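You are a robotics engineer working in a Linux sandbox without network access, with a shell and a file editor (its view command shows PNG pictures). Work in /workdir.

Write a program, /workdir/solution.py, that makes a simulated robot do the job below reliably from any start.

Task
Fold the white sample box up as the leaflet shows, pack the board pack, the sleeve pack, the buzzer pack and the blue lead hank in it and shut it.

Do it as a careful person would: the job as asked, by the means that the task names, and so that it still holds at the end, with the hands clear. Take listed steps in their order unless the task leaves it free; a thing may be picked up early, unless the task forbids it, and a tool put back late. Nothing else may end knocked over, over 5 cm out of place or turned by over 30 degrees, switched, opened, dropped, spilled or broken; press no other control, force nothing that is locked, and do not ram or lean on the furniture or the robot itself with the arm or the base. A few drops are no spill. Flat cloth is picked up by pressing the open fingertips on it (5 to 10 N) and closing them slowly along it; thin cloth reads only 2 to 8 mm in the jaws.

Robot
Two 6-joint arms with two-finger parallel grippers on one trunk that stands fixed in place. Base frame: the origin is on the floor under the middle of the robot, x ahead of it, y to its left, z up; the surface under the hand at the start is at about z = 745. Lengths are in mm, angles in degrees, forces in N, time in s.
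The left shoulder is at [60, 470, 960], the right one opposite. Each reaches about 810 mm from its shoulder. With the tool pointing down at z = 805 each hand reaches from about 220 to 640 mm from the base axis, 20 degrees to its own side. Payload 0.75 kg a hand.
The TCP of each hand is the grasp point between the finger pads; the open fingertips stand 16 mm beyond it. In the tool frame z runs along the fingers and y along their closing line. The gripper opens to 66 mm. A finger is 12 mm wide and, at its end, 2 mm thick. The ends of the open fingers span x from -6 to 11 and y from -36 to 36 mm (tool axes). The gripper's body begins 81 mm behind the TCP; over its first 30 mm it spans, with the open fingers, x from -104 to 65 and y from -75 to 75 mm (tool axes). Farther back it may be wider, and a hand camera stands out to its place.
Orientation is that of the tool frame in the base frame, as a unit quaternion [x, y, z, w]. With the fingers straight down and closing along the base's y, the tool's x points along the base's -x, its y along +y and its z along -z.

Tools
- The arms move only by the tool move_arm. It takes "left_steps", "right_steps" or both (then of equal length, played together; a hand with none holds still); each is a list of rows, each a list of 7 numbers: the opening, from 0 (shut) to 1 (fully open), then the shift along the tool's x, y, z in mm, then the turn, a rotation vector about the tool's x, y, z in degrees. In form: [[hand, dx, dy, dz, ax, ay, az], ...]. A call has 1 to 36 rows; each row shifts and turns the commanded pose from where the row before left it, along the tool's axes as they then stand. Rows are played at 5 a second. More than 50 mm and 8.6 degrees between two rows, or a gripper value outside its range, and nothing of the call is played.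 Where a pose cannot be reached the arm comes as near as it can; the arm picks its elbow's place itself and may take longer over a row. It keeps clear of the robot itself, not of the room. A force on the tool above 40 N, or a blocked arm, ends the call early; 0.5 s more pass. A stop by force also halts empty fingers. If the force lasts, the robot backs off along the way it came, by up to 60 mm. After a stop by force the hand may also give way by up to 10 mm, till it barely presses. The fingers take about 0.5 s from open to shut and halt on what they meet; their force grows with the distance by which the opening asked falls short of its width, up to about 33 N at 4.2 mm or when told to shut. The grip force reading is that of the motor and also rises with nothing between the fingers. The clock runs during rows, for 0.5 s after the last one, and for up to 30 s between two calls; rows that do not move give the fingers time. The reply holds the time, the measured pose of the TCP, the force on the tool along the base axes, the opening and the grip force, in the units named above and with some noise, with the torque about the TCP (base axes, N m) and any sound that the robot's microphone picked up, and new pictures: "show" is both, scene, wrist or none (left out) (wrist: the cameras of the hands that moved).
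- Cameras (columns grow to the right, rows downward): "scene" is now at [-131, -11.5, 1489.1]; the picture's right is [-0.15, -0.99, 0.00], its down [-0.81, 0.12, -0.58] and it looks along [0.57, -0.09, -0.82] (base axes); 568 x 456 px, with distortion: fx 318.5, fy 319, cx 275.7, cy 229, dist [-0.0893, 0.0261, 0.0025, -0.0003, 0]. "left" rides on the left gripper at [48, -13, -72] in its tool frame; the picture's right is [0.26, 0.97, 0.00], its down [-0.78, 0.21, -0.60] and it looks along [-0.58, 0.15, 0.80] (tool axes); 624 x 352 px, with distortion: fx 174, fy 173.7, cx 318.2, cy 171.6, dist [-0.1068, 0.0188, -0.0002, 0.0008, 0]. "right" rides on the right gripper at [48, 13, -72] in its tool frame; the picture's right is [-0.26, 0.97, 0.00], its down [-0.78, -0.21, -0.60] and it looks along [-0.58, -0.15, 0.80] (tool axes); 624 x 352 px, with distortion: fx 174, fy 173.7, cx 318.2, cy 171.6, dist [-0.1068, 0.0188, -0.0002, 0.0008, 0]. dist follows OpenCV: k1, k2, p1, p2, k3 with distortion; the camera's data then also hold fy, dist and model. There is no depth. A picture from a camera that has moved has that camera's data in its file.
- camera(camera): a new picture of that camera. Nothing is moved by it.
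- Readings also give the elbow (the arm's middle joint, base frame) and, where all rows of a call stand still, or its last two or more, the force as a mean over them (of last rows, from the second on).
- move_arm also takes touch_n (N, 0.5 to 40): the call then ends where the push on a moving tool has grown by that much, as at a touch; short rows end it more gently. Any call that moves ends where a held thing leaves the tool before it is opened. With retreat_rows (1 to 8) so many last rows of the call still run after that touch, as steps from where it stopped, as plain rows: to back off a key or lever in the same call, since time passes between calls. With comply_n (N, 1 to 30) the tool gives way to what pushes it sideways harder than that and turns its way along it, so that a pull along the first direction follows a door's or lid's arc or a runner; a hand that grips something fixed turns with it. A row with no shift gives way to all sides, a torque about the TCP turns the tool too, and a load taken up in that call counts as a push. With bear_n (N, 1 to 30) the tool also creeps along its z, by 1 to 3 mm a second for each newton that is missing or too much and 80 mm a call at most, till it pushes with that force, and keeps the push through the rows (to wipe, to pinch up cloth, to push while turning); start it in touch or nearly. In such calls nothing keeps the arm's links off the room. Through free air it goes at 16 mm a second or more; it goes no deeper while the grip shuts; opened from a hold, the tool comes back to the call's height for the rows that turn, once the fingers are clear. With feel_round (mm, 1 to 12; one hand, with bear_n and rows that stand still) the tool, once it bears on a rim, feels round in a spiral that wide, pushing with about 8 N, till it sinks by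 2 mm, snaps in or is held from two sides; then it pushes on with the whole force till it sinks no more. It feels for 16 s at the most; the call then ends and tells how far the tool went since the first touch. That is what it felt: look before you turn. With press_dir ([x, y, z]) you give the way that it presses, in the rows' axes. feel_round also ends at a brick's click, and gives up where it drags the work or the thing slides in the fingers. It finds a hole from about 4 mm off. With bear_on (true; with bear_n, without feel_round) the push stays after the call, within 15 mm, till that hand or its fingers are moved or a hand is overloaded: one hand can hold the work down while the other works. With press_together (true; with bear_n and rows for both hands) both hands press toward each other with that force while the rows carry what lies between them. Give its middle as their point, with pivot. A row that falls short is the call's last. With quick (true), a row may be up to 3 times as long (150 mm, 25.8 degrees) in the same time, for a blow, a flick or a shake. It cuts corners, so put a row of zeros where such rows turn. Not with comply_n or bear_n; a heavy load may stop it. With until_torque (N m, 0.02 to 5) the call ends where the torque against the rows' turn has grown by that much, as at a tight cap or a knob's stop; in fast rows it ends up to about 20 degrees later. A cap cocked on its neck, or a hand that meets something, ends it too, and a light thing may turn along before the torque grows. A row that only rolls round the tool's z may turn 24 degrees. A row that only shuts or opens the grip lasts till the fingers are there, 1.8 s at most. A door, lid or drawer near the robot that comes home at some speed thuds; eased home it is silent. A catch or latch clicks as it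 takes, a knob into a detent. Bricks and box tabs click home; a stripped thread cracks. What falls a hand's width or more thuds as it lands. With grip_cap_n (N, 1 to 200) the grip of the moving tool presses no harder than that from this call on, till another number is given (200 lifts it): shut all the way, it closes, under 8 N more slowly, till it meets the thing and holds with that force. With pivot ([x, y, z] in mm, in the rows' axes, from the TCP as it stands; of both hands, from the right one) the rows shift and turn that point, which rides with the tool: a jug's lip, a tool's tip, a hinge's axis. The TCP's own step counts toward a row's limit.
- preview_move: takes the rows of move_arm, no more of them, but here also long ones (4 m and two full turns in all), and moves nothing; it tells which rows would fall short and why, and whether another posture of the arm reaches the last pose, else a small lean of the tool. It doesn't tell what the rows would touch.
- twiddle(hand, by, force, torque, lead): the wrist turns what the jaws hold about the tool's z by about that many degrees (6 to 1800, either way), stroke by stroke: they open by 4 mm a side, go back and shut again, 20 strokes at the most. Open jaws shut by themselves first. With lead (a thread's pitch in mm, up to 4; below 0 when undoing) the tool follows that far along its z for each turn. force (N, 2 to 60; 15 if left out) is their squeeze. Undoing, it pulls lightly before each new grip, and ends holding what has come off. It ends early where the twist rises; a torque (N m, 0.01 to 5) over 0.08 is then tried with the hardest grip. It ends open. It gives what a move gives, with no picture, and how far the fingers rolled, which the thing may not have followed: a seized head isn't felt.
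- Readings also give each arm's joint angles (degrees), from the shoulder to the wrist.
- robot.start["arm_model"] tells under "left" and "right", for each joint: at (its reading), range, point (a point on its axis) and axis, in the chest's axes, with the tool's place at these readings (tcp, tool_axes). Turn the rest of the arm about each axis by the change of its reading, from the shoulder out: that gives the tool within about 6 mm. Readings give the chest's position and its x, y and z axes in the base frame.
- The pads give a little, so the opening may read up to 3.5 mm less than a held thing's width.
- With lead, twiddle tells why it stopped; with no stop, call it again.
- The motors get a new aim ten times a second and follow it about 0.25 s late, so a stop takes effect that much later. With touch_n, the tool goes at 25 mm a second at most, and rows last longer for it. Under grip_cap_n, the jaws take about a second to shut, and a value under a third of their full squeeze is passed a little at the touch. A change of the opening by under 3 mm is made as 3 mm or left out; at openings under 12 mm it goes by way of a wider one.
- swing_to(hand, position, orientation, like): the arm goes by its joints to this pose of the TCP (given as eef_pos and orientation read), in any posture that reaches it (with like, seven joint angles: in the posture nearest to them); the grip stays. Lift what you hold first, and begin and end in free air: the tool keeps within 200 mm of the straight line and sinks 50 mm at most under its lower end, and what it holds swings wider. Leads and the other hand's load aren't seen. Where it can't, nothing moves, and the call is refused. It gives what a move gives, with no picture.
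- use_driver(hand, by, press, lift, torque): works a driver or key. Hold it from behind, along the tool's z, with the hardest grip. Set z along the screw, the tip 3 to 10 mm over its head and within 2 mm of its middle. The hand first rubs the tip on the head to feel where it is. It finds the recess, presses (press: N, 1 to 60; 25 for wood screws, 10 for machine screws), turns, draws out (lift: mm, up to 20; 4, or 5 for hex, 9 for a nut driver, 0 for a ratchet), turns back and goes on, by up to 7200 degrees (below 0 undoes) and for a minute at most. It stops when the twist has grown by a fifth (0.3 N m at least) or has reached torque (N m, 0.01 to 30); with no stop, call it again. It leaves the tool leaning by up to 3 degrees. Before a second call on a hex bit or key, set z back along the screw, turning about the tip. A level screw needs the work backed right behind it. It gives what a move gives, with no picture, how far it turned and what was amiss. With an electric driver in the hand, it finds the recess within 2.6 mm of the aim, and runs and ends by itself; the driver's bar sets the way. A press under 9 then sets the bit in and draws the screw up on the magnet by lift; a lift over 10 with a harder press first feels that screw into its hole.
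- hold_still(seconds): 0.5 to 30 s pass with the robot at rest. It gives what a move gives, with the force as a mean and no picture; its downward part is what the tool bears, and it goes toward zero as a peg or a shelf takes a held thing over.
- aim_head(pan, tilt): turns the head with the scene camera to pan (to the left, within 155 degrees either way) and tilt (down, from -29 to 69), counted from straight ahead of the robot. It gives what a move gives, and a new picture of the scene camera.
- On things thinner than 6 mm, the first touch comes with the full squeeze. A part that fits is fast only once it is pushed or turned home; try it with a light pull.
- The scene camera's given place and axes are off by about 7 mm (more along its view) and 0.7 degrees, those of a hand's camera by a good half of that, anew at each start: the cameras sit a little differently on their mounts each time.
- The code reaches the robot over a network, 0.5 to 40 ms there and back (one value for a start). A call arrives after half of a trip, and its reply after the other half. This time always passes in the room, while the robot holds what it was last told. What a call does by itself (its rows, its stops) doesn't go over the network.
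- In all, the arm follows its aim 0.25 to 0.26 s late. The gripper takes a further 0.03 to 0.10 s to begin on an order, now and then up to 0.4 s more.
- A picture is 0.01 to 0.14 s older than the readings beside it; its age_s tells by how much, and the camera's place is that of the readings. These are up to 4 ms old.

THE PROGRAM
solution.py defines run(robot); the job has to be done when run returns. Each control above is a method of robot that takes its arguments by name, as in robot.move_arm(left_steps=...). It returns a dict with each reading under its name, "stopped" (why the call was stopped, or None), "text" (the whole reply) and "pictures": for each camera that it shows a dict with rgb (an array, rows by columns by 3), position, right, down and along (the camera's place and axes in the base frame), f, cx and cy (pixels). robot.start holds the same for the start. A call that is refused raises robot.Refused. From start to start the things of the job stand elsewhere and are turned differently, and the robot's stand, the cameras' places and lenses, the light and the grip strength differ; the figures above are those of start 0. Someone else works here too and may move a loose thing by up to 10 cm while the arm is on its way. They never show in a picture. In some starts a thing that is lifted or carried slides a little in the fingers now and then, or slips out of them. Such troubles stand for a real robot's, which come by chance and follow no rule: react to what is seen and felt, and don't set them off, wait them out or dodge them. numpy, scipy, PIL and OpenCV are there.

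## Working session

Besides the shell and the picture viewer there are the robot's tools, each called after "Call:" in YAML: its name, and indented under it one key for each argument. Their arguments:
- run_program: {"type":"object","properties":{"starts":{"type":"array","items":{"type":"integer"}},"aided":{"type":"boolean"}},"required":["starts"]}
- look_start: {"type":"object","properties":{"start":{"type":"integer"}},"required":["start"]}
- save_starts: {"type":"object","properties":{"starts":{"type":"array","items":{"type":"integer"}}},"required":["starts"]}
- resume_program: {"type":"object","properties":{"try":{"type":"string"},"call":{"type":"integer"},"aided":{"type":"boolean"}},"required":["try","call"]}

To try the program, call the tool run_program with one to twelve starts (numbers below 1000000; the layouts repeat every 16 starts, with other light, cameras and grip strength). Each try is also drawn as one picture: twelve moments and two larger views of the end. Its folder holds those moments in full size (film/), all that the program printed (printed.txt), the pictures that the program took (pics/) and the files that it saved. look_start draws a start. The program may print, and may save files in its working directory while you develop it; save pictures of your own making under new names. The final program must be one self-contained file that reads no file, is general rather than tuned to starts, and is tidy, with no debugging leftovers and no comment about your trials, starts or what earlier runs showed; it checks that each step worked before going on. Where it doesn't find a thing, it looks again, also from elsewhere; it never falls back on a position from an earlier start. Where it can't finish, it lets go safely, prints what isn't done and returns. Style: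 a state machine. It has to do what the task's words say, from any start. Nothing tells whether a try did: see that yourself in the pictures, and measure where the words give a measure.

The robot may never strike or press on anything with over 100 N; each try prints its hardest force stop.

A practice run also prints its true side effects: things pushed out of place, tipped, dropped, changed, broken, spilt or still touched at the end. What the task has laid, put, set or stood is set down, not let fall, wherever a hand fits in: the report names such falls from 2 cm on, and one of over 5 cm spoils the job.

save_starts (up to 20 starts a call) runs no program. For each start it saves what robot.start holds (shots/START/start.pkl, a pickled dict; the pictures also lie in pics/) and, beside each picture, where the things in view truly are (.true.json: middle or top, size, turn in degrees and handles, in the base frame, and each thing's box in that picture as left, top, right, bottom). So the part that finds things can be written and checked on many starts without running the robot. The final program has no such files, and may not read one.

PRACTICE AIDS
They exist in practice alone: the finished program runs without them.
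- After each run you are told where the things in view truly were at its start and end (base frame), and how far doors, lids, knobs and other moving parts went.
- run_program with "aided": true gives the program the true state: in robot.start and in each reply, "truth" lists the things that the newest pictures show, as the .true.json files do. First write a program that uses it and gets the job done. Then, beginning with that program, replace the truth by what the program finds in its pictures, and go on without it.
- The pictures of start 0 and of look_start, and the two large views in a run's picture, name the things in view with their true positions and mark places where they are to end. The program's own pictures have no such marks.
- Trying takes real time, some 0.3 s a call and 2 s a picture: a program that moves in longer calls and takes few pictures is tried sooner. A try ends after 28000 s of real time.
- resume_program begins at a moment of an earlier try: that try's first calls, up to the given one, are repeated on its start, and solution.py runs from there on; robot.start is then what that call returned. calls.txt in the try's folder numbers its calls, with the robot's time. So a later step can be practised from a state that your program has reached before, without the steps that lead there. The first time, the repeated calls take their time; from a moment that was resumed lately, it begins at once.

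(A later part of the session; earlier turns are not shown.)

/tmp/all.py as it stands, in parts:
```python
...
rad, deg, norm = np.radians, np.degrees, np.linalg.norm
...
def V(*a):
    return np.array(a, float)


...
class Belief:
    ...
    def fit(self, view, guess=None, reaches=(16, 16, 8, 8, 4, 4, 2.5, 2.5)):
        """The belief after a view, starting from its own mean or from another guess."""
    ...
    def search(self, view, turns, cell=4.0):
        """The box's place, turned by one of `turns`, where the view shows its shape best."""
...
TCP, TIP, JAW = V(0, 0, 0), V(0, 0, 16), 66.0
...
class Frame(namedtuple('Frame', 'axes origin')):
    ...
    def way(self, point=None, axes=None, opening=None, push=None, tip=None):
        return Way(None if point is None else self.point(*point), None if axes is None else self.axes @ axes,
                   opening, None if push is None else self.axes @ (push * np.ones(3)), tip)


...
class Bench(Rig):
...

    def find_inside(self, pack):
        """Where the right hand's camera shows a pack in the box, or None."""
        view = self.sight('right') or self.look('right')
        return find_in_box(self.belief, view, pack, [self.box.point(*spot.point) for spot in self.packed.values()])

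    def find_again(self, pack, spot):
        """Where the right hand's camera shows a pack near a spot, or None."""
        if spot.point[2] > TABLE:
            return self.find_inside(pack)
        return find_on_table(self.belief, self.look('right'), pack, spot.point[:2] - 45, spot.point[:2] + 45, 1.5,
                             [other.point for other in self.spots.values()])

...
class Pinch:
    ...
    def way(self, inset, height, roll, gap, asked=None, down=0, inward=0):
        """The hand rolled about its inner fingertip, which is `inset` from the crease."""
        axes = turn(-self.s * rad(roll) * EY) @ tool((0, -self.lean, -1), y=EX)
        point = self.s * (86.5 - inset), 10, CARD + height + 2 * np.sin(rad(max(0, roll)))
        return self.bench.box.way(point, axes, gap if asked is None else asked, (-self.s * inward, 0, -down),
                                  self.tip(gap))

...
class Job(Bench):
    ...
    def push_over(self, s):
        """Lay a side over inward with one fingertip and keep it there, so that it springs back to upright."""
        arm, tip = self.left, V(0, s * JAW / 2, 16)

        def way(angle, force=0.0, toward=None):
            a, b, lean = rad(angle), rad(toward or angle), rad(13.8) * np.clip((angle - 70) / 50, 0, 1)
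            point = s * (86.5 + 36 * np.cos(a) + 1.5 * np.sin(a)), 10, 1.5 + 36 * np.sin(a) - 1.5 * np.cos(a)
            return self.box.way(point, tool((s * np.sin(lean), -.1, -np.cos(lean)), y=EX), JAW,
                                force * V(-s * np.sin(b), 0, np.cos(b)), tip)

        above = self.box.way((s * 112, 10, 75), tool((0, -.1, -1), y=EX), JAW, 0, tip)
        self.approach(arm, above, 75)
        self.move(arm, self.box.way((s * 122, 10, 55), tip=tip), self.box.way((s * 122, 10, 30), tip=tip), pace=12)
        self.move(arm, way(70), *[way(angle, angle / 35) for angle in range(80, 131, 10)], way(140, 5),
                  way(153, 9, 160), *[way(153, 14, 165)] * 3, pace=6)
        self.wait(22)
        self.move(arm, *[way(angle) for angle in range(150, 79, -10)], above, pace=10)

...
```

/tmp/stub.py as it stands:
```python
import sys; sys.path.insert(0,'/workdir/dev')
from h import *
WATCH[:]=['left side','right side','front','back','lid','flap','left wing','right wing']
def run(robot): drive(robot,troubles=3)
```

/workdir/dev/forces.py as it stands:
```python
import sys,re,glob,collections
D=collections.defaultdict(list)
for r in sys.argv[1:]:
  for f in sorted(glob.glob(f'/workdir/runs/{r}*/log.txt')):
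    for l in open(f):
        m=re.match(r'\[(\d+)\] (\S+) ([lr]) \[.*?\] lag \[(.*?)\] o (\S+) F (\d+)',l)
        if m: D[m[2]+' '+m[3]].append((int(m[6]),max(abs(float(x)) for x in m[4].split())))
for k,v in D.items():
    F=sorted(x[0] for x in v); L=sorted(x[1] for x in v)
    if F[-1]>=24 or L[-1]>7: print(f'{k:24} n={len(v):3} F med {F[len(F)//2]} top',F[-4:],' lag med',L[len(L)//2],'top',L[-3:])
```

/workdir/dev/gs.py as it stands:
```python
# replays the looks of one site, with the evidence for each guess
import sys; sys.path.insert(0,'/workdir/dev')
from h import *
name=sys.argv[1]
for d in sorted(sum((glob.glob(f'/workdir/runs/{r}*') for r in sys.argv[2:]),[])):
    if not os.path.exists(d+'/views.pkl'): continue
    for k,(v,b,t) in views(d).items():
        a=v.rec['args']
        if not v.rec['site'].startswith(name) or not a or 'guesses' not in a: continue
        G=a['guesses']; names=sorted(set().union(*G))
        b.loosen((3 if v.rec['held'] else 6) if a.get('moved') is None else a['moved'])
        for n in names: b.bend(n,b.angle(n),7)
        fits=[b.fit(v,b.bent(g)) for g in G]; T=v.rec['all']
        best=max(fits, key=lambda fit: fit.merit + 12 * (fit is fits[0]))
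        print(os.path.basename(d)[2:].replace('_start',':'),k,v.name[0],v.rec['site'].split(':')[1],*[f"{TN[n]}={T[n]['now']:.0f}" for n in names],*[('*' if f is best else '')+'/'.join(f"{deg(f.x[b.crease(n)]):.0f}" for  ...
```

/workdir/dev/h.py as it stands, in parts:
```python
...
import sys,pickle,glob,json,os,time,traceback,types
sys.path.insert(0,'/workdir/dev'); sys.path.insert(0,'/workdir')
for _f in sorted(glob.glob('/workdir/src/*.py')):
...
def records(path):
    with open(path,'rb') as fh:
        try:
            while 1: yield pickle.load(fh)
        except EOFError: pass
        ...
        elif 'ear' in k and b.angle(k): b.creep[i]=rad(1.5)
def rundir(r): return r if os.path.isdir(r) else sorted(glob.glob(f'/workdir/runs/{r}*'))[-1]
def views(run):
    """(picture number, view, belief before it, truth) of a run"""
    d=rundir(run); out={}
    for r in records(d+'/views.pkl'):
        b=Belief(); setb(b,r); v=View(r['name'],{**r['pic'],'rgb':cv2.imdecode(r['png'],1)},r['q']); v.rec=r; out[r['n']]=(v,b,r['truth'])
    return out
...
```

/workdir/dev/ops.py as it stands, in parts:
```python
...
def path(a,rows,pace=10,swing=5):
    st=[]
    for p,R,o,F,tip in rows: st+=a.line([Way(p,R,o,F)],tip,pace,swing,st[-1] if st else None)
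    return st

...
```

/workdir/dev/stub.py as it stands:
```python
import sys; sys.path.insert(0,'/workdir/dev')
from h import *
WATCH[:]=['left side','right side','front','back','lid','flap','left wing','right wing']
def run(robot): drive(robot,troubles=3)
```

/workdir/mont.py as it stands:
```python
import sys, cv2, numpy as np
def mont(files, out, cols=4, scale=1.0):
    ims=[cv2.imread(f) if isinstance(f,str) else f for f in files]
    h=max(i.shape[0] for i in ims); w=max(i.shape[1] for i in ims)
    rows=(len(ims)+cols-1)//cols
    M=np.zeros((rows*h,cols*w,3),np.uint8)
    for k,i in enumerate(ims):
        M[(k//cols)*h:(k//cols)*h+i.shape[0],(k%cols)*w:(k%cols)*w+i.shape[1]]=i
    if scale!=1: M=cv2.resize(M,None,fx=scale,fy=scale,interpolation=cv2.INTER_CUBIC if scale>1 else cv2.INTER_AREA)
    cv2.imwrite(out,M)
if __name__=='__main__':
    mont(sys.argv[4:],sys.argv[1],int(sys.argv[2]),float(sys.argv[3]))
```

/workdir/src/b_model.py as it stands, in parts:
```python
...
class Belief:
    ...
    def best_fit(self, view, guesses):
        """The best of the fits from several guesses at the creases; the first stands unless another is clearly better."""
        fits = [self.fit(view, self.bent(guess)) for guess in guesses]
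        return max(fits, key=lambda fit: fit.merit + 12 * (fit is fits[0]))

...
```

```bash
cd /workdir && python3 dev/gs.py "" 054 055 > /tmp/all_gs.txt; python3 - <<'E'
import re,collections
rows=collections.defaultdict(list)
for l in open('/tmp/all_gs.txt'):
    w=l.split(); fits=[(x.startswith('*'),*map(int,re.search(r'\((\d+),(\d+)\)',x).groups())) for x in w if '(' in x]
    m=[g-1.5*b for s,g,b in fits]
    key=(w[2],' '.join(x.split('=')[0] for x in w if '=' in x))
    if not fits[0][0]: print('ALT %.0f'%(max(m)-m[0]),l.strip()[:170])
E
for k in "lw=8" "rw=8" "flap=5" "fw=[34]" "fw=[89]" "bw=[34]" "bw=8"; do grep " $k" /tmp/all_gs.txt | tail -3 | cut -c1-190; done
```

```text
ALT 33 4:0 72 l 1200 rs=21 5(87,13) 5(87,13) 20(101,1) *21(102,1) 36(73,10) 75(36,56)
ALT 64 4:0 101 l 1200 ls=29 6(69,24) 0(64,25) 28(97,1) *28(98,1) 29(93,1) 75(40,53)
ALT 18 4:1 81 l 1200 rs=15 9(86,2) *14(105,3) 14(101,3) 24(86,9) 36(74,18) 75(36,58)
ALT 14 4:1 87 l 1200 rs=33 28(85,2) -6(78,16) 30(90,2) *32(99,2) 33(94,1) 75(31,55)
ALT 34 4:1 104 l 1200 ls=22 2(95,15) 1(90,15) 22(108,3) *22(110,2) 43(74,15) 76(52,36)
ALT 46 4:1 110 l 1200 ls=45 32(104,19) -0(62,33) 14(66,29) 43(121,1) *44(123,1) 75(66,47)
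ALT 67 4:1 273 s 1524 flap=50 -1(151,34) 25(151,31) *53(173,4)
ALT 36 4:3 63 l 1200 ls=20 3(114,15) 1(109,16) *19(134,4) 20(131,4) 33(103,17) 74(79,55)
ALT 36 4:3 86 l 1200 rs=22 4(91,16) 4(90,16) *22(105,1) 24(103,1) 45(44,29) 75(31,59)
ALT 66 4:3 92 l 1200 rs=51 25(62,22) -0(57,28) 15(56,26) 44(84,14) *51(97,1) 75(38,60)
ALT 151 4:3 170 r 1391 fw=0 in=0 top=-0 33/0/0(41,92) *78/101/79(75,14) -2/-1/-1(65,89) 33/0/0(41,92) 52/52/46(22,57)
ALT 93 4:3 182 s 1663 fw=0 in=0 top=-0 78/101/79(226,20) 96/101/79(235,37) *-0/0/-0(304,10) 25/-4/-4(264,50) 50/52/46(237,72)
ALT 38 4:4 84 l 1200 rs=18 5(79,14) 5(80,14) *17(97,1) 19(97,1) 36(67,19) 75(31,55)
ALT 38 4:4 107 l 1200 ls=25 2(81,14) 0(83,14) 23(97,2) *25(103,3) 43(70,41) 76(45,36)
ALT 68 4:4 113 l 1200 ls=50 26(73,27) -0(63,40) 19(66,35) 32(74,21) *48(105,3) 75(44,48)
ALT 24 4:5 56 l 1200 rs=30 19(85,4) -2(79,14) 27(99,0) *28(103,0) 39(78,8) 75(33,51)
ALT 72 4:5 84 l 1200 ls=28 0(66,31) -0(65,31) 27(94,2) *28(95,2) 44(68,23) 75(45,55)
ALT 32 4:6 95 l 1200 rs=18 5(77,12) 5(78,12) *18(92,1) 20(92,1) 47(57,29) 75(21,60)
ALT 20 4:7 50 l 1200 ls=18 -1(108,4) -3(108,4) *19(124,1) 20(122,1) 33(97,1) 75(74,52)
ALT 26 4:7 73 l 1200 rs=18 4(92,15) 3(88,15) *19(97,1) 20(94,1) 48(45,35) 75(31,58)
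ALT 38 4:8 83 l 1200 ls=24 6(111,12) 1(108,15) *23(136,3) 24(131,3) 35(105,13) 75(77,53)
ALT 42 4:8 89 l 1200 ls=46 36(115,17) -1(66,54) 31(106,19) 44(132,1) *45(133,1) 75(75,38)
ALT 28 4:8 106 l 1200 rs=18 6(88,12) 5(87,12) 19(97,0) *20(98,0) 40(60,14) 75(31,60)
ALT 44 5:10 91 l 1236 ls=36 23(111,14) -3(103,22) 34(133,2) 35(132,2) *35(137,2) 75(77,3)
ALT 38 5:10 114 l 1236 rs=20 5(75,13) 5(74,13) 20(92,1) *21(95,1) 46(56,29) 75(21,60)
ALT 32 5:11 76 l 1236 rs=17 6(86,12) 5(85,12) *17(100,0) 18(96,0) 35(72,13) 75(28,58)
ALT 44 5:11 105 l 1236 ls=28 12(80,19) 2(73,24) *27(102,4) 27(99,3) 46(68,38) 75(44,58)
ALT 90 5:11 111 l 1236 ls=50 29(65,35) -0(56,42) 19(63,36) 40(87,18) *49(106,2) 75(38,45)
ALT 44 5:13 76 l 1236 ls=26 -1(110,17) -0(112,20) *24(133,3) 25(134,4) 35(103,9) 75(78,4)
ALT 44 5:13 82 l 1236 ls=48 39(116,17) -0(64,71) 36(114,19) 47(129,1) *47(136,1) 75(73,45)
ALT 14 5:13 91 l 1265 ls=74 73(121,3) *72(133,2) 30(80,2)
ALT 38 5:13 99 l 1236 rs=21 4(76,15) 4(73,15) 21(87,1) *22(93,1) 49(59,28) 75(27,60)
ALT 114 5:14 65 l 1236 ls=49 19(65,38) -0(64,42) 14(63,38) *47(123,1) 48(123,1) 75(56,49)
ALT 36 5:14 82 l 1236 rs=14 4(82,10) 4(84,10) *15(103,0) 17(102,0) 46(53,44) 75(32,56)
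ALT 135 5:15 80 l 1236 ls=44 22(33,51) 0(19,66) 15(20,63) *43(93,1) 44(91,1) 66(63,24)
ALT 39 5:15 97 l 1236 rs=14 1(72,12) 1(71,12) *15(93,0) 35(58,26) 51(51,32) 65(45,34)
ALT 43 5:19 63 l 1236 ls=21 1(104,13) 0(105,14) 21(129,4) *21(132,3) 34(101,14) 75(80,53)
ALT 45 5:19 69 l 1236 ls=39 29(115,15) -1(106,27) 25(121,20) 38(132,1) *38(139,1) 75(80,3)
ALT 43 5:19 86 l 1236 rs=21 3(86,15) 2(88,15) 21(106,1) *22(108,1) 48(49,28) 75(34,56)
ALT 49 5:2 78 l 1236 ls=29 8(109,23) 1(109,26) 28(120,1) *28(125,1) 29(123,0) 75(77,52)
ALT 35 5:2 95 l 1236 rs=18 6(86,16) 5(77,16) *18(100,2) 19(95,2) 40(61,31) 75(33,57)
ALT 30 5:20 84 l 1236 rs=28 14(80,10) -4(80,16) 26(97,2) *27(98,2) 38(69,10) 75(28,48)
ALT 36 5:20 107 l 1236 ls=29 15(71,10) 1(67,15) *27(95,2) 28(93,2) 47(61,40) 75(38,55)
ALT 16 5:21 50 l 1236 rs=15 8(95,9) *13(100,2) 14(96,2) 23(86,2) 35(73,19) 75(39,55)
ALT 63 5:21 79 l 1236 ls=32 9(77,21) 1(77,25) 18(79,14) 31(111,3) *32(113,3) 75(45,46)
ALT 28 5:22 105 l 1236 rs=16 4(78,11) 4(76,11) 16(90,1) *17(91,1) 49(58,31) 75(21,56)
ALT 30 5:9 50 l 1236 rs=16 3(76,12) 3(76,12) *14(88,0) 30(61,12) 51(46,42) 66(35,52)
ALT 13 5:9 131 l 1389 lbe=86 87(190,9) *45(191,1) -20(190,1)
ALT 15 5:9 155 l 1389 lbe=86 87(193,36) *45(196,28) -20(195,28)
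ALT 18 5:9 179 l 1389 lbe=87 87(186,10) *45(191,1) -20(190,1)
5:21 247 s 1545 lw=88 *90(158,5) 30(118,42) 0(114,44)
5:22 261 s 1545 lw=88 *88(166,5) 30(122,35) 0(123,43)
5:9 296 s 1545 lw=89 *90(171,9) 30(134,48) 0(129,49)
5:21 235 s 1545 rw=88 *87(215,2) 31(194,19) 2(186,36)
5:22 249 s 1545 rw=87 *92(181,2) 34(169,21) -0(165,15)
5:9 284 s 1545 rw=86 *84(220,2) 35(190,25) -0(182,20)
5:21 257 s 1575 flap=55 *53(153,6) -0(146,28)
5:22 271 s 1575 flap=54 *53(195,15) 0(139,55)
5:9 306 s 1575 flap=54 *53(182,6) 0(155,36)
5:21 185 r 1429 fw=35 in=1 top=1 *37/0/0(177,2) 89/101/79(100,2) -0/0/0(147,61) 37/0/0(177,2) 52/53/47(88,18)
5:22 201 r 1429 fw=37 in=1 top=1 *40/-1/-1(191,3) 90/101/79(102,1) 1/0/0(152,42) 40/-1/-1(191,3) 54/52/46(82,17)
5:9 236 r 1429 fw=34 in=1 top=1 *37/0/-0(168,2) 89/101/79(94,0) 0/0/0(135,41) 37/0/-0(168,2) 52/52/47(76,16)
5:21 202 r 1472 fw=90 in=100 top=79 *87/100/79(102,0) 87/100/79(102,0) 0/0/0(47,69) 35/0/0(48,61) 50/52/46(44,47)
5:22 216 r 1472 fw=90 in=100 top=79 *88/101/79(103,0) 88/101/79(103,0) 0/0/0(46,46) 35/0/0(48,42) 50/52/46(45,40)
5:9 251 r 1472 fw=90 in=100 top=79 *87/101/79(56,0) 87/101/79(56,0) 0/0/0(18,57) 35/0/0(22,41) 50/52/46(15,46)
5:21 329 s 1687 bw=88 lid=94 *85/96(152,0) 0/0(63,118) 20/10(60,124) 48/32(62,68) 56/48(71,23) 95/85(140,86) 85/96(152,0)
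5:22 342 s 1687 bw=88 lid=94 *91/92(179,23) 0/0(72,102) 20/10(70,114) 49/32(67,103) 58/49(68,64) 96/85(145,66) 91/92(179,23)
5:9 377 s 1687 bw=88 lid=94 *85/94(195,5) 0/0(69,138) 20/10(70,129) 48/32(81,99) 56/47(95,35) 86/94(165,3) 85/94(195,5)
```

```bash
cd /workdir && python3 - <<'E'
import sys; sys.path.insert(0,'dev'); from ed import *
sub(B,('''        """The best of the fits from several guesses at the creases; the first stands unless another is clearly better."""''','''        """The best of the fits from several guesses at the creases; the first stands unless clearly beaten."""'''),
("fit.merit + 12 * (fit is fits[0])","fit.merit + max(12, fit.good / 8) * (fit is fits[0])"))
E
python3 dev/forces.py 055 | head -30; grep -h "push_over:1346\|square:13.. SEE" runs/055_start{20,21,22,9,10,13}/log.txt | cut -c1-150; grep -h "TROUBLE" runs/055*/log.txt | cut -c1-250
```

```text
calibrate_arm:913 r      n= 60 F med 24 top [33, 34, 34, 36]  lag med 2.1 top [7.9, 9.9, 12.6]
pick:1024 r              n= 82 F med 17 top [31, 32, 33, 33]  lag med 1.5 top [4.2, 4.3, 5.2]
grasp:1004 r             n= 73 F med 7 top [8, 19, 23, 25]  lag med 1.5 top [4.0, 4.5, 5.3]
grasp:1007 r             n= 73 F med 7 top [17, 17, 21, 24]  lag med 1.9 top [3.6, 3.7, 4.2]
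hover:1051 r             n= 72 F med 23 top [33, 33, 34, 36]  lag med 1.6 top [3.3, 3.5, 3.8]
set_down:1058 r          n= 72 F med 6 top [30, 31, 33, 34]  lag med 1.9 top [3.9, 5.0, 9.3]
set_down:1059 r          n= 72 F med 11 top [25, 26, 26, 29]  lag med 1.2 top [3.0, 3.1, 3.4]
raise_side:1235 l        n= 72 F med 15 top [21, 22, 23, 24]  lag med 1.2 top [4.6, 5.0, 6.8]
stroke:1145 l            n= 49 F med 7 top [19, 19, 20, 24]  lag med 1.2 top [2.5, 2.5, 2.6]
stroke:1146 l            n= 49 F med 22 top [26, 27, 27, 28]  lag med 2.2 top [4.5, 4.8, 6.2]
stroke:1153 l            n= 49 F med 22 top [32, 33, 34, 36]  lag med 8.1 top [13.9, 14.0, 14.8]
fold_over:1163 l         n= 23 F med 14 top [17, 18, 20, 30]  lag med 1.0 top [2.8, 2.8, 2.9]
fold_over:1164 l         n= 23 F med 17 top [20, 20, 21, 24]  lag med 4.7 top [6.6, 6.6, 11.4]
fold_over:1169 l         n= 22 F med 16 top [20, 20, 23, 24]  lag med 2.7 top [4.3, 4.4, 5.3]
fold_over:1171 l         n= 22 F med 14 top [16, 17, 17, 20]  lag med 2.2 top [5.6, 6.3, 9.6]
carry:927 l              n= 46 F med 14 top [19, 20, 22, 23]  lag med 1.3 top [2.8, 3.0, 8.2]
push_over:1346 l         n= 24 F med 25 top [32, 33, 35, 35]  lag med 4.8 top [5.4, 5.5, 6.6]
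fold_ear:1379 l          n= 47 F med 15 top [30, 31, 32, 32]  lag med 1.4 top [2.4, 2.4, 2.5]
fold_ear:1382 l          n= 47 F med 8 top [13, 16, 20, 24]  lag med 1.4 top [3.6, 5.6, 6.2]
roll:1458 r              n= 11 F med 9 top [11, 13, 14, 17]  lag med 8.3 top [9.6, 9.8, 10.2]
roll:1459 r              n= 11 F med 25 top [26, 28, 31, 32]  lag med 4.3 top [4.8, 4.9, 6.0]
slide_home:1466 r        n= 11 F med 21 top [24, 27, 29, 29]  lag med 4.1 top [4.5, 5.0, 5.7]
slide_home:1469 r        n= 27 F med 18 top [25, 26, 29, 29]  lag med 3.3 top [4.7, 5.0, 5.1]
slide_home:1470 r        n= 27 F med 18 top [25, 25, 26, 27]  lag med 3.5 top [6.1, 7.5, 7.5]
release:1308 l           n= 57 F med 15 top [24, 24, 25, 27]  lag med 1.6 top [3.3, 4.5, 4.6]
hold_front:1290 r        n= 11 F med 21 top [22, 23, 24, 24]  lag med 0.7 top [1.9, 1.9, 2.0]
back:1509 l              n= 11 F med 22 top [23, 23, 24, 25]  lag med 2.3 top [2.6, 2.8, 3.0]
back:1512 l              n= 11 F med 27 top [28, 29, 30, 32]  lag med 2.4 top [3.3, 3.8, 3.9]
back:1513 l              n= 11 F med 23 top [24, 24, 24, 26]  lag med 2.4 top [2.6, 3.1, 3.9]
fold_wing:1541 l         n= 22 F med 15 top [16, 17, 17, 18]  lag med 3.4 top [6.3, 6.7, 7.4]
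[143] push_over:1346 l [55.   9.  23.1] lag [ 0.1  1.  -3.9] o 66.0 F 25 ls=74 rs=143
[146] square:1361 SEE left (79, 0) [371.3 205.3   3. ] err [ 5.7  3.7 -0.1] rs=91/91 rbe=-28/-27 rfe=-29/-27 ls=73/74
[150] push_over:1346 l [-54.7  11.5  24. ] lag [0. 0. 0.] o 66.0 F 9 ls=141 rs=91
[178] push_over:1346 l [-51.3  11.   22.8] lag [-3.8 -1.  -3.6] o 66.0 F 29 ls=144 rs=91
[181] square:1361 SEE left (130, 1) [388.2 194.   -2.5] err [ 5.2  1.  -0. ] rs=90/91 rbe=-28/-27 rfe=-30/-27 ls=93/93 lbe=-29/-35 lfe=-28/-35
[98] push_over:1346 l [58.  12.3 23.5] lag [-2.9 -2.3 -4.4] o 66.1 F 25 ls=75 rs=142
[101] square:1361 SEE left (73, 0) [366.4 200.6   2.6] err [ 4.6 -2.6 -0.3] rs=88/89 rbe=-27/-18 rfe=-28/-18 ls=74/75
[105] push_over:1346 l [-56.    9.2  26.3] lag [0. 0. 0.] o 66.1 F 5 ls=141 rs=89
[133] push_over:1346 l [-51.    9.7  24.2] lag [-4.1  0.3 -5. ] o 66.1 F 35 ls=144 rs=88
[136] square:1361 SEE left (119, 8) [387.9 197.5  -3.1] err [ 4.7 -0.7 -0.2] rs=87/88 rfe=-18/-18 ls=91/92 lbe=-31/-30 lfe=-30/-30
[142] push_over:1346 l [55.4 10.4 24.1] lag [-0.3 -0.4 -5. ] o 66.0 F 25 ls=73 rs=142
[145] square:1361 SEE left (79, 0) [368.1 202.4   3.1] err [ 3.1 -2.6 -1. ] rs=90/90 rbe=-28/-24 rfe=-29/-24 ls=72/73
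[149] push_over:1346 l [-51.7  10.7  24.1] lag [-3.4 -0.7 -4.9] o 66.0 F 32 ls=144 rs=90
[152] square:1361 SEE left (137, 2) [374.6 198.8   1.1] err [ 2.  -4.2 -0.8] rs=90/90 rfe=-25/-24 ls=93/93 lbe=-31/-35 lfe=-31/-35
[104] push_over:1346 l [52.9 11.2 23. ] lag [ 2.2 -1.2 -3.8] o 66.1 F 24 ls=75 rs=142
[107] square:1361 SEE left (84, 0) [368.9 204.8   3.8] err [-0.3  1.8  0.3] rs=91/91 rbe=-28/-26 rfe=-29/-26 ls=74/75
[111] push_over:1346 l [-51.5   8.6  24.2] lag [-3.6  1.4 -5. ] o 66.1 F 30 ls=144 rs=91
[114] square:1361 SEE left (132, 2) [375.5 202.7   1.8] err [-0.7  1.5  0.2] rs=90/91 rbe=-27/-26 rfe=-28/-26 ls=93/94 lbe=-28/-36 lfe=-28/-36
[139] push_over:1346 l [57.5 12.8 23.5] lag [-2.4 -2.8 -4.3] o 66.1 F 22 ls=73 rs=142
[142] square:1361 SEE left (58, 0) [370.1 202.5   2.5] err [ 6.9 -4.7 -0.4] rs=93/90 rbe=-28/-25 rfe=-29/-25 ls=73/73
[146] push_over:1346 l [-53.4   9.5  24.2] lag [-1.7  0.5 -5. ] o 66.1 F 31 ls=144 rs=90
[149] square:1361 SEE left (128, 1) [372.3 203.1   1.2] err [ 4.5 -2.9 -0.1] rs=90/90 rbe=-26/-25 rfe=-25/-25 ls=92/93 lbe=-28/-34 lfe=-28/-34
[124] push_over:1346 l [54.5 11.3 23.7] lag [ 0.7 -1.3 -4.5] o 66.0 F 25 ls=73 rs=142
[127] square:1361 SEE left (72, 1) [399.4 201.7   2.7] err [-3.   2.9 -0.4] rs=91/91 rbe=-28/-26 rfe=-29/-26 ls=73/73
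[131] push_over:1346 l [-49.7  10.4  24.3] lag [-5.4 -0.4 -5.2] o 66.0 F 28 ls=143 rs=91
[134] square:1361 SEE left (133, 5) [408.8 198.2  -0.1] err [-3.   1.2 -0.1] rs=91/91 rbe=-27/-26 rfe=-28/-26 ls=92/93 lbe=-31/-33 lfe=-32/-33
TROUBLE in clear call 39: the buzzer pack is not found [1218, 972]
TROUBLE in clear call 61: the buzzer pack is not found [1218, 972]
TROUBLE in clear call 83: the buzzer pack is not found [1218, 972]
TROUBLE in clear call 105: the buzzer pack is not found [1218, 972]
TROUBLE in sides call 110: a move ended early: stopped in row 6 (left hand): the force on the tool passed its limit at 40 N (the readings are from after the stop); the commanded pose is now the measured one [1256, 1241, 1164, 809, 803]
TROUBLE in square call 150: a move ended early: stopped in row 22 (left hand): the force on the tool passed its limit at 40 N (the readings are from after the stop); the commanded pose is now the measured one [1357, 1346, 809, 803]
TROUBLE in square call 105: a move ended early: stopped in row 22 (left hand): the force on the tool passed its limit at 40 N (the readings are from after the stop); the commanded pose is now the measured one [1357, 1346, 809, 803]
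TROUBLE in sides call 109: a move ended early: stopped in row 4 (left hand): the force on the tool passed its limit at 40 N (the readings are from after the stop); the commanded pose is now the measured one [1256, 1243, 1156, 809, 803]
TROUBLE in ears call 131: the left back ear does not stay in [1400, 1391]
TROUBLE in ears call 155: the left back ear does not stay in [1400, 1391]
TROUBLE in ears call 179: the left back ear does not stay in [1400, 1391]
```

```bash
cd /workdir && grep -B9 -A3 "TROUBLE in sides" runs/055_start20/log.txt runs/055_start22/log.txt runs/054_start0/log.txt -h | cut -c1-170; cat runs/055_start2[02]/printed.txt | cut -c1-200; grep -n "fold_over:1164" runs/055*/log.txt | cut -c1-140
```

```text
[102] stroke:1145 l [-75.2   7.6  15.8] lag [-0.3  2.4 -0.8] o 66.0 F 8 ls=9 rs=77 fw=1
[103] stroke:1146 l [-76.2  12.4   3.1] lag [ 1.7 -2.4 -0.1] o 58.6 F 21 ls=9 rs=77 fw=1
[104] stroke:1153 l [-68.    9.5   1.5] lag [-7.9  0.5  3. ] o 46.8 F 31 ls=62 rs=77
[105] stroke:1156 l [-79.1   9.9  16.7] lag [-1.4  0.1  0.6] o 65.5 F 14 ls=29 rs=77 fw=1
[106] raise_side:1235 l [-75.9  10.9  57.8] lag [-0.6 -0.9  0.2] o 65.5 F 14 ls=29 rs=77 fw=1
[107] raise_side:1236 SEE left (95, 2) [400.8 200.4   0.8] err [ 5.4 -2.8 -0.2] rs=74/77 ls=27/29
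[108] fold_over:1162 l [-76.9  10.   14. ] lag [ 0.4 -0.   1. ] o 65.5 F 8 ls=29 rs=77 fw=1
[109] fold_over:1163 l [-77.5   9.5   3.4] lag [ 1.   0.5 -0.4] o 66.0 F 8 ls=29 rs=77 fw=1
[110] fold_over:1164 l [-103.1   10.8    4.1] lag [0. 0. 0.] o 27.4 F 5 ls=54 rs=76 fw=1
TROUBLE in sides call 110: a move ended early: stopped in row 6 (left hand): the force on the tool passed its limit at 40 N (the readings are from after the stop); the co
[111] step:1717 peek [400.8 200.4   0.8] err [ 8.4 -4.6 -0.4] rs=74/76 ls=27/54
[112] step:1717 peek [400.8 200.4   0.8] err [ 8.4 -4.6 -0.4] rs=74/76 ls=27/54
[113] step:1717 peek [400.8 200.4   0.8] err [ 8.4 -4.6 -0.4] rs=74/76 ls=27/54
--
[101] stroke:1146 l [77.5  8.9  3.2] lag [-2.5  1.1 -0.2] o 59.8 F 25 ls=74 rs=1
[102] stroke:1153 l [68.6  5.9 -0.7] lag [6.6 4.1 5.3] o 42.9 F 14 ls=74 rs=16
[103] stroke:1156 l [81.   8.9 17.7] lag [-0.5  1.1 -0.4] o 65.8 F 17 ls=74 rs=16
[104] raise_side:1235 l [75.9  9.  58.8] lag [ 0.6  1.  -0.8] o 65.8 F 20 ls=74 rs=16
[105] raise_side:1236 SEE left (91, 1) [382.2 205.3   1.3] err [ 3.  -2.7 -0.8] rs=17/16 ls=74/74
[106] stroke:1145 l [73.5 10.1 15. ] lag [ 0.2 -0.1 -0. ] o 65.8 F 4 ls=74 rs=16
[107] stroke:1146 l [75.   9.8  3.1] lag [-2.3  0.2 -0.1] o 59.0 F 25 ls=74 rs=17
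[108] stroke:1153 l [70.7  6.1  3. ] lag [3.  3.9 1.5] o 44.0 F 17 ls=73 rs=69
[109] stroke:1156 l [72.   8.6  3.2] lag [0. 0. 0.] o 63.8 F 4 ls=73 rs=31
TROUBLE in sides call 109: a move ended early: stopped in row 4 (left hand): the force on the tool passed its limit at 40 N (the readings are from after the stop); the co
[110] step:1717 peek [382.  205.1   1.3] err [14.4 -1.9 -2. ] rs=17/31 ls=74/73
[111] step:1717 peek [382.  205.1   1.3] err [14.  -0.9 -2.1] rs=17/31 ls=74/73
[112] step:1717 peek [382.  205.1   1.3] err [14.  -0.9 -2.1] rs=17/31 ls=74/73
--
[96] stroke:1109 l [-74.5  10.3  15.7] lag [-1.2 -0.3 -0.7] o 65.7 F 7 ls=7 rs=75
[97] stroke:1110 l [-77.8  13.4   3.8] lag [ 3.  -3.4 -0.8] o 59.3 F 19 ls=7 rs=74
[98] stroke:1117 l [-67.7   8.8   3.7] lag [-7.7  1.2  0.9] o 52.1 F 40 ls=66 rs=74
[99] stroke:1120 l [-81.7   9.2  17.8] lag [ 1.2  0.8 -0.5] o 65.7 F 15 ls=29 rs=74
[100] raise_side:1199 l [-78.2  10.6  57.2] lag [ 1.7 -0.6  0.8] o 65.7 F 14 ls=29 rs=74
[101] raise_side:1200 SEE left (98, 1) [385.8 206.9  -0.9] err [3.2 0.1 0.1] rs=74/74 ls=28/29
[102] fold_over:1126 l [-77.1  11.7  16. ] lag [ 0.6 -1.7 -1. ] o 65.7 F 6 ls=29 rs=74
[103] fold_over:1127 l [-78.4  11.7   3.8] lag [ 1.9 -1.7 -0.8] o 66.1 F 14 ls=29 rs=74
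[104] fold_over:1128 l [-94.6  10.    5.3] lag [0. 0. 0.] o 15.2 F 4 ls=69 rs=74 fw=1
TROUBLE in sides call 104: a move ended early: stopped in row 9 (left hand): the force on the tool passed its limit at 40 N (the readings are from after the stop); the co
[105] step:1660 peek [385.8 206.9  -0.9] err [ 5.   0.9 -0.2] rs=74/74 ls=28/69
[106] step:1660 peek [385.8 206.9  -0.9] err [ 5.   0.9 -0.2] rs=74/74 ls=28/69
[107] step:1660 peek [385.8 206.9  -0.9] err [ 5.4  0.9 -0.1] rs=74/74 ls=28/70
TROUBLE in sides call 110: a move ended early: stopped in row 6 (left hand): the force on the tool passed its limit at 40 N (the readings are from after the stop); the commanded pose is now the measur
TROUBLE in square call 150: a move ended early: stopped in row 22 (left hand): the force on the tool passed its limit at 40 N (the readings are from after the stop); the commanded pose is now the meas
ended at finished t 884 calls 373 real 563
TROUBLE in sides call 109: a move ended early: stopped in row 4 (left hand): the force on the tool passed its limit at 40 N (the readings are from after the stop); the commanded pose is now the measur
ended at finished t 838 calls 343 real 542
runs/055_start10/log.txt:95:[94] fold_over:1164 l [-90.   11.    3.6] lag [ 5.8 -1.  -0.6] o 2.0 F 15 ls=89
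runs/055_start10/log.txt:123:[123] fold_over:1164 l [87.7 10.6  3.2] lag [-3.5 -0.6 -0.2] o 2.0 F 17 ls=73 rs=89
runs/055_start11/log.txt:92:[85] fold_over:1164 l [86.4 11.2  3.6] lag [-2.3 -1.2 -0.6] o 1.8 F 15 rs=89
runs/055_start11/log.txt:120:[114] fold_over:1164 l [-88.8  10.8   4.6] lag [ 4.7 -0.8 -1.6] o 1.8 F 19 ls=90 rs=74
runs/055_start13/log.txt:86:[85] fold_over:1164 l [-89.3  10.1   4. ] lag [ 5.1 -0.1 -1. ] o 1.9 F 18 ls=90
runs/055_start13/log.txt:108:[108] fold_over:1164 l [88.  11.5  3.2] lag [-3.8 -1.5 -0.2] o 1.9 F 20 ls=73 rs=89
runs/055_start14/log.txt:69:[68] fold_over:1164 l [-90.7  10.1   4.8] lag [ 6.6 -0.1 -1.8] o 2.0 F 19 ls=90 fw=1
runs/055_start14/log.txt:91:[91] fold_over:1164 l [87.7  8.1 14.4] lag [ -3.5   1.9 -11.4] o 2.8 F 24 ls=73 rs=85
runs/055_start15/log.txt:84:[83] fold_over:1164 l [-88.9   9.7   4.9] lag [ 4.7  0.3 -1.9] o 2.0 F 17 ls=90 rs=1
runs/055_start15/log.txt:106:[106] fold_over:1164 l [88.2 10.6  3.9] lag [-4.1 -0.6 -0.9] o 2.2 F 14 ls=69 rs=88
runs/055_start19/log.txt:73:[72] fold_over:1164 l [-89.   10.2   4.8] lag [ 4.8 -0.2 -1.8] o 1.9 F 20 ls=90
runs/055_start19/log.txt:95:[95] fold_over:1164 l [86.8  9.3  3.8] lag [-2.7  0.7 -0.8] o 1.9 F 21 ls=71 rs=89
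runs/055_start2/log.txt:82:[81] fold_over:1164 l [-87.9   9.3   4. ] lag [ 3.8  0.7 -1. ] o 1.9 F 14 ls=89
runs/055_start2/log.txt:104:[104] fold_over:1164 l [85.9 10.7  3.2] lag [-1.8 -0.7 -0.2] o 1.9 F 14 ls=74 rs=89
runs/055_start20/log.txt:91:[87] fold_over:1164 l [86.4  6.9  8.5] lag [-2.3  3.1 -5.5] o 2.2 F 17 rs=88
runs/055_start20/log.txt:113:[110] fold_over:1164 l [-103.1   10.8    4.1] lag [0. 0. 0.] o 27.4 F 5 ls=54 rs=76 fw=1
runs/055_start20/log.txt:131:[127] fold_over:1164 l [-89.4  11.    2.9] lag [ 5.2 -1.   0.1] o 2.2 F 19 ls=88 rs=76
runs/055_start21/log.txt:60:[59] fold_over:1164 l [88.1  8.   5.5] lag [-4.   2.  -2.5] o 2.0 F 10 rs=88
runs/055_start21/log.txt:82:[82] fold_over:1164 l [-90.4  10.3   4.9] lag [ 6.2 -0.3 -1.9] o 2.0 F 19 ls=90 rs=74
runs/055_start22/log.txt:98:[91] fold_over:1164 l [-90.7  10.5   3.9] lag [ 6.6 -0.5 -0.9] o 2.2 F 15 ls=89
runs/055_start22/log.txt:133:[126] fold_over:1164 l [84.8  7.2  5. ] lag [-0.6  2.8 -2. ] o 4.0 F 13 ls=73 rs=83
runs/055_start9/log.txt:60:[59] fold_over:1164 l [86.2 11.7  3.2] lag [-2.  -1.7 -0.2] o 3.1 F 13 rs=84
runs/055_start9/log.txt:88:[88] fold_over:1164 l [-90.1  11.3   3.1] lag [ 5.9 -1.3 -0.1] o 2.9 F 16 ls=85 rs=74
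```

```bash
cd /workdir && python3 - <<'E'
import sys; sys.path.insert(0,'dev'); from ed import *
sub(E,("        arm, tip = self.left, V(0, s * JAW / 2, 16)\n","        arm, tip, hardest = self.left, V(0, s * JAW / 2, 16), 14 if s > 0 else 11\n"),
("way(153, 9, 160), *[way(153, 14, 165)] * 3, pace=6)","way(153, hardest - 4, 160), *[way(153, hardest, 165)] * 3, pace=6)"))
E
cat > dev/jumps.py <<'E'
import sys; sys.path.insert(0,'/workdir/dev')
from h import *
for d in sorted(sum((glob.glob(f'/workdir/runs/{r}*') for r in sys.argv[1:]),[])):
    if not os.path.exists(d+'/views.pkl'): continue
    last={}; out=[]
    for r in records(d+'/views.pkl'):
        for k in ['box']+[p.name for p in PACKS]:
            if k not in r['truth']: continue
            t=r['truth'][k]; c=V(*t['centre'][:2])
            if k in last and norm(c-last[k][0])>18 and (k!='box' or r['site'].split(':')[0] in('calibrate','calibrate_arm','clear','find_again','seek','survey','stow','find_inside','inspect','fold_ear')) and not (k!='box' and t['centre'][2]>756.5):
                out.append(f"{k[:3]} {last[k][1]}>{r['n']} {r['site'].split(':')[0]} {c-last[k][0]}".replace('. ',' ').replace('.]',']'))
            last[k]=c,r['n']
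    print(os.path.basename(d),' | '.join(out))
E
python3 dev/jumps.py 054 055 | tr -s ' ' | cut -c1-330
```

```text
054_start0 buz 31>40 pick [-126 -182] | sle 40>49 pick [ -13 -196] | boa 49>53 pick [-57 -73] | boa 53>62 clear [ -17 -222]
054_start1 sle 31>40 pick [ 39 -141] | blu 40>49 pick [ 37 -135] | boa 49>58 pick [-118 -141] | buz 58>62 pick [ -84 -111] | buz 62>71 clear [-85 -88]
054_start3 blu 31>40 pick [ -94 -195] | boa 40>44 pick [-76 -89] | boa 44>53 clear [ -38 -131]
054_start4 boa 37>43 pick [ 5 -58] | boa 47>56 pick [ 30 -201] | buz 56>65 pick [ -37 -251] | sle 65>74 clear [-122 -82]
054_start5 buz 31>40 clear [ -89 -165]
054_start6 sle 31>40 pick [ 8 -261] | buz 40>49 pick [ -25 -257] | blu 49>53 pick [-84 -97] | blu 53>62 clear [ 3 -73]
054_start7 buz 31>40 clear [-114 -149]
054_start8 buz 31>40 pick [ -33 -228] | boa 58>67 clear [-235 -281]
055_start10 sle 31>40 find_again [ -68 -184] | blu 40>49 find_again [ -56 -190] | boa 49>53 find_again [-73 -80] | boa 53>62 find_again [-173 -38] | buz 62>66 find_again [ -86 -108] | buz 66>75 clear [-45 -83]
055_start11 boa 31>40 find_again [ 65 -184] | blu 40>49 find_again [-78 -96] | buz 49>53 find_again [-49 -68] | buz 53>62 clear [ 12 -219]
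055_start12 
055_start13 blu 31>40 find_again [ -81 -193] | buz 40>44 find_again [-82 -88] | buz 44>53 find_again [ 13 -108] | sle 53>57 find_again [-50 -96] | sle 57>66 clear [ 156 -167]
055_start14 boa 31>40 find_again [ -1 -248] | buz 40>49 clear [ -30 -291]
055_start15 sle 31>40 find_again [ 66 -139] | buz 40>49 find_again [-123 -81] | blu 49>58 clear [-146 -233]
055_start19 blu 31>40 find_again [ -81 -192] | boa 40>44 find_again [-80 -95] | boa 44>53 clear [ -18 -215]
055_start2 blu 31>40 find_again [ 60 -128] | sle 40>49 find_again [ 196 -172] | boa 49>53 find_again [-84 -99] | sle 49>53 find_again [-12 -22] | boa 53>62 clear [-184 -130]
055_start20 boa 31>40 find_again [ 31 -258] | buz 40>46 find_again [-85 33] | buz 50>59 find_again [ 43 -306] | sle 59>68 clear [-133 -107]
055_start21 buz 31>40 clear [ -90 -153]
055_start22 sle 35>44 find_again [ 5 -264] | buz 44>53 find_again [ -27 -255] | blu 53>57 find_again [-83 -97] | blu 57>66 clear [ -4 -69]
055_start9 blu 31>40 clear [ -90 -166]
```

```bash
cd /workdir && cp dev/stub.py solution.py && python3 dev/dryrun.py 12 2>&1 | tail -5
```

```text
   fold_ear:1387 {'l mount-r cam': 5}
   release:1312 {'r mount-table': 11}
   flap:1575 {'l mount-right wing': 6}
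   flap:1575 {'l mount-right wing': 6}
   shut:1667 {'l rail-flap': 2, 'l cam-lid': 2, 'l rail-lid': 2, 'l mount-lid': 1, 'l body-lid': 1, 'l mount-right wing': 1, 'l body-flap': 1}
```

Call:
run_program:
  starts: [28,25,36,24,35,16,17,37,38,23,18,26]
  aided: true

```text
start 28: the program ran to its end; ended at 505 s after 217 calls; force stops 0; side effects: none; picture: runs/058_start28/film.png
truly, at the start (base frame, mm): white sample box middle [400.0, 238.0, 746.0], turned -30.0 degrees; board pack middle [374.0, -273.0, 755.0], turned -55.0 degrees; white sample box inside top [401.0, 239.0, 748.0], turned -30.0 degrees; sleeve pack middle [303.0, -136.0, 754.0], turned 107.0 degrees; buzzer pack middle [630.0, -166.0, 754.0], turned 74.0 degrees; blue lead hank middle [383.0, -21.0, 755.0], turned 103.0 degrees; white sample box front wall middle [347.0, 147.0, 746.0], turned to -0.0 degrees (shut 90.0, open 0.0); white sample box wall top middle [332.0, 122.0, 746.0], turned to -0.0 degrees (shut 90.0, open 0.0); white sample box inner wall middle [318.0, 98.0, 746.0], turned to -0.0 degrees (shut 90.0, open 0.0); white sample box left front ear middle [250.0, 204.0, 746.0], turned to -0.0 degrees (shut 90.0, open 0.0); white sample box left side middle [303.0, 294.0, 746.0], turned to -0.0 degrees (shut 90.0, open 0.0); white sample box right front ear middle [444.0, 90.0, 746.0], turned to -0.0 degrees (shut 90.0, open 0.0); white sample box right side middle [497.0, 181.0, 746.0], turned to 0.0 degrees (shut 90.0, open 0.0); white sample box back wall middle [453.0, 328.0, 746.0], turned to -0.0 degrees (shut 90.0, open 0.0); white sample box left back ear middle [356.0, 384.0, 746.0], turned to 0.0 degrees (shut 90.0, open 0.0); white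 sample box right back ear middle [549.0, 271.0, 746.0], turned to 0.0 degrees (shut 90.0, open 0.0)
truly, at the end (base frame, mm): white sample box middle [364.0, 199.0, 747.0], turned 1.0 degrees; board pack middle [374.0, -273.0, 755.0], turned -55.0 degrees; white sample box inside top [364.0, 200.0, 748.0], turned 1.0 degrees; sleeve pack middle [312.0, -342.0, 754.0], turned -178.0 degrees; buzzer pack middle [630.0, -166.0, 754.0], turned 74.0 degrees; blue lead hank middle [445.0, -342.0, 755.0], turned 179.0 degrees; white sample box left lid wing middle [260.0, 405.0, 747.0], turned to 0.3 degrees (shut 90.0, open 0.0); white sample box lid middle [362.0, 403.0, 746.0], turned to 0.0 degrees (shut 90.0, open 0.0); white sample box lid flap middle [361.0, 498.0, 747.0], turned to 0.1 degrees (shut 90.0, open 0.0); white sample box left back ear middle [304.0, 276.0, 774.0], turned to 85.6 degrees (shut 90.0, open 0.0); white sample box back wall middle [363.0, 303.0, 746.0], turned to -0.0 degrees (shut 90.0, open 0.0); white sample box right lid wing middle [463.0, 407.0, 747.0], turned to 0.0 degrees (shut 90.0, open 0.0); white sample box right back ear middle [421.0, 276.0, 772.0], turned to 87.5 degrees (shut 90.0, open 0.0); white sample box left side middle [276.0, 198.0, 772.0], turned to 86.6 degrees (shut 90.0, open 0.0); white sample box right side middle [451.0, 200.0, 772.0], turned to 89.6 degrees (shut 90.0, open 0.0); white sample box right front ear middle [422.0, 123.0, 772.0], turned to 88.3 degrees (shut 90.0, open 0.0)
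truly, parts that move: white sample box front wall turns from 90 (shut) to 0 (open) degrees: -0 at the start, -2.2 to 1 on the way, -0 at the end; white sample box wall top turns from 90 (shut) to 0 (open) degrees: -0 at the start, -0.2 to 0.7 on the way, -0 at the end; white sample box inner wall turns from 90 (shut) to 0 (open) degrees: -0 at the start, -0 to 1.5 on the way, 0 at the end; white sample box left front ear turns from 90 (shut) to 0 (open) degrees: -0 at the start, -56.4 to -0 on the way, -31.3 at the end; white sample box left side turns from 90 (shut) to 0 (open) degrees: -0 at the start, -0 to 154 on the way, 86.6 at the end; white sample box right front ear turns from 90 (shut) to 0 (open) degrees: -0 at the start, -42.4 to 148.3 on the way, 88.3 at the end; white sample box right side turns from 90 (shut) to 0 (open) degrees: 0 at the start, 0 to 150.1 on the way, 89.6 at the end; white sample box back wall turns from 90 (shut) to 0 (open) degrees: -0 at the start, -0.9 to 0.4 on the way, -0 at the end
TROUBLE in ears call 146: the left hand missed the left front ear [1404, 1386, 942]
TROUBLE in ears call 166: the left hand missed the left front ear [1404, 1386, 942]
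TROUBLE in ears call 186: the left hand missed the left front ear [1404, 1386, 942]
TROUBLE in ears call 206: the left hand missed the left front ear [1404, 1386, 942]
ended at ears t 505 calls 217 real 389

start 25: the program ran to its end; ended at 501 s after 232 calls; force stops 0; side effects: none; picture: runs/058_start25/film.png
truly, at the start (base frame, mm): white sample box middle [397.0, 111.0, 746.0], turned 10.0 degrees; board pack middle [413.0, -224.0, 755.0], turned -66.0 degrees; white sample box inside top [397.0, 112.0, 748.0], turned 10.0 degrees; sleeve pack middle [294.0, -170.0, 754.0], turned -55.0 degrees; buzzer pack middle [607.0, -235.0, 754.0], turned 80.0 degrees; blue lead hank middle [438.0, -137.0, 755.0], turned 149.0 degrees; white sample box left front ear middle [306.0, -13.0, 746.0], turned to -0.0 degrees (shut 90.0, open 0.0); white sample box left side middle [287.0, 90.0, 746.0], turned to -0.0 degrees (shut 90.0, open 0.0); white sample box front wall middle [416.0, 8.0, 746.0], turned to -0.0 degrees (shut 90.0, open 0.0); white sample box inner wall middle [426.0, -49.0, 746.0], turned to -0.0 degrees (shut 90.0, open 0.0); white sample box wall top middle [421.0, -21.0, 746.0], turned to -0.0 degrees (shut 90.0, open 0.0); white sample box left back ear middle [268.0, 193.0, 746.0], turned to 0.0 degrees (shut 90.0, open 0.0); white sample box back wall middle [378.0, 214.0, 746.0], turned to -0.0 degrees (shut 90.0, open 0.0); white sample box right front ear middle [526.0, 28.0, 746.0], turned to -0.0 degrees (shut 90.0, open 0.0); white sample box right side middle [507.0, 131.0, 746.0], turned to -0.0 degrees (shut 90.0, open 0.0); small label carton middle [775.0, -290.0, 795.0], turned -89.0 degrees
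truly, at the end (base frame, mm): white sample box middle [373.0, 196.0, 747.0], turned -1.0 degrees; board pack middle [413.0, -224.0, 755.0], turned -66.0 degrees; white sample box inside top [373.0, 198.0, 748.0], turned -1.0 degrees; sleeve pack middle [294.0, -170.0, 754.0], turned -55.0 degrees; buzzer pack middle [607.0, -235.0, 754.0], turned 80.0 degrees; blue lead hank middle [349.0, -301.0, 755.0], turned 179.0 degrees; white sample box left lid wing middle [274.0, 405.0, 747.0], turned to 0.3 degrees (shut 90.0, open 0.0); white sample box left back ear middle [273.0, 297.0, 773.0], turned to -33.6 degrees (shut 90.0, open 0.0); white sample box lid middle [376.0, 401.0, 746.0], turned to 0.0 degrees (shut 90.0, open 0.0); white sample box lid flap middle [377.0, 495.0, 747.0], turned to 0.3 degrees (shut 90.0, open 0.0); white sample box back wall middle [374.0, 301.0, 747.0], turned to 0.0 degrees (shut 90.0, open 0.0); white sample box right back ear middle [432.0, 272.0, 772.0], turned to 87.4 degrees (shut 90.0, open 0.0); white sample box right lid wing middle [478.0, 402.0, 747.0], turned to 0.3 degrees (shut 90.0, open 0.0); white sample box left side middle [288.0, 198.0, 772.0], turned to 92.7 degrees (shut 90.0, open 0.0); white sample box right side middle [460.0, 195.0, 772.0], turned to 89.9 degrees (shut 90.0, open 0.0); white sample box left front ear middle [270.0, 98.0, 773.0], turned to -33.5 degrees (shut 90.0, open 0.0)
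truly, parts that move: white sample box left front ear turns from 90 (shut) to 0 (open) degrees: -0 at the start, -62.4 to 0.9 on the way, -33.5 at the end; white sample box left side turns from 90 (shut) to 0 (open) degrees: -0 at the start, -0 to 155.9 on the way, 92.7 at the end; white sample box front wall turns from 90 (shut) to 0 (open) degrees: -0 at the start, -0.1 to 0.5 on the way, -0 at the end; white sample box inner wall turns from 90 (shut) to 0 (open) degrees: -0 at the start, -0 to 0.3 on the way, 0.1 at the end; white sample box wall top turns from 90 (shut) to 0 (open) degrees: -0 at the start, -0.2 to 0.1 on the way, -0 at the end; white sample box left back ear turns from 90 (shut) to 0 (open) degrees: 0 at the start, -62.4 to 1.2 on the way, -33.6 at the end; white sample box back wall turns from 90 (shut) to 0 (open) degrees: -0 at the start, -0.6 to 0.5 on the way, 0 at the end; white sample box right front ear turns from 90 (shut) to 0 (open) degrees: -0 at the start, -51.8 to -0 on the way, -24.4 at the end
TROUBLE in ears call 161: the left hand missed the left back ear [1404, 1386, 942]
TROUBLE in ears call 181: the left hand missed the left back ear [1404, 1386, 942]
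TROUBLE in ears call 201: the left hand missed the left back ear [1404, 1386, 942]
TROUBLE in ears call 221: the left hand missed the left back ear [1404, 1386, 942]
ended at ears t 501 calls 232 real 385

start 36: the program ran to its end; ended at 832 s after 341 calls; force stops 1, the hardest at 40 N; side effects: none; picture: runs/058_start36/film.png
truly, at the start (base frame, mm): white sample box middle [375.0, 219.0, 746.0], turned 20.0 degrees; board pack middle [312.0, -40.0, 755.0], turned 61.0 degrees; white sample box inside top [375.0, 220.0, 748.0], turned 20.0 degrees; sleeve pack middle [549.0, -122.0, 754.0], turned 86.0 degrees; buzzer pack middle [477.0, -52.0, 754.0], turned -164.0 degrees; blue lead hank middle [338.0, -173.0, 755.0], turned -64.0 degrees; white sample box front wall middle [412.0, 121.0, 746.0], turned to -0.0 degrees (shut 90.0, open 0.0); white sample box wall top middle [422.0, 93.0, 746.0], turned to -0.0 degrees (shut 90.0, open 0.0); white sample box inner wall middle [432.0, 67.0, 746.0], turned to -0.0 degrees (shut 90.0, open 0.0); white sample box left front ear middle [307.0, 81.0, 746.0], turned to -0.0 degrees (shut 90.0, open 0.0); white sample box left side middle [270.0, 180.0, 746.0], turned to 0.0 degrees (shut 90.0, open 0.0); white sample box right front ear middle [517.0, 159.0, 746.0], turned to -0.0 degrees (shut 90.0, open 0.0); white sample box right side middle [480.0, 258.0, 746.0], turned to -0.0 degrees (shut 90.0, open 0.0); white sample box back wall middle [339.0, 317.0, 746.0], turned to -0.0 degrees (shut 90.0, open 0.0); white sample box left back ear middle [234.0, 277.0, 746.0], turned to 0.0 degrees (shut 90.0, open 0.0); white sample box right back ear middle [444.0, 356.0, 746.0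], turned to 0.0 degrees (shut 90.0, open 0.0)
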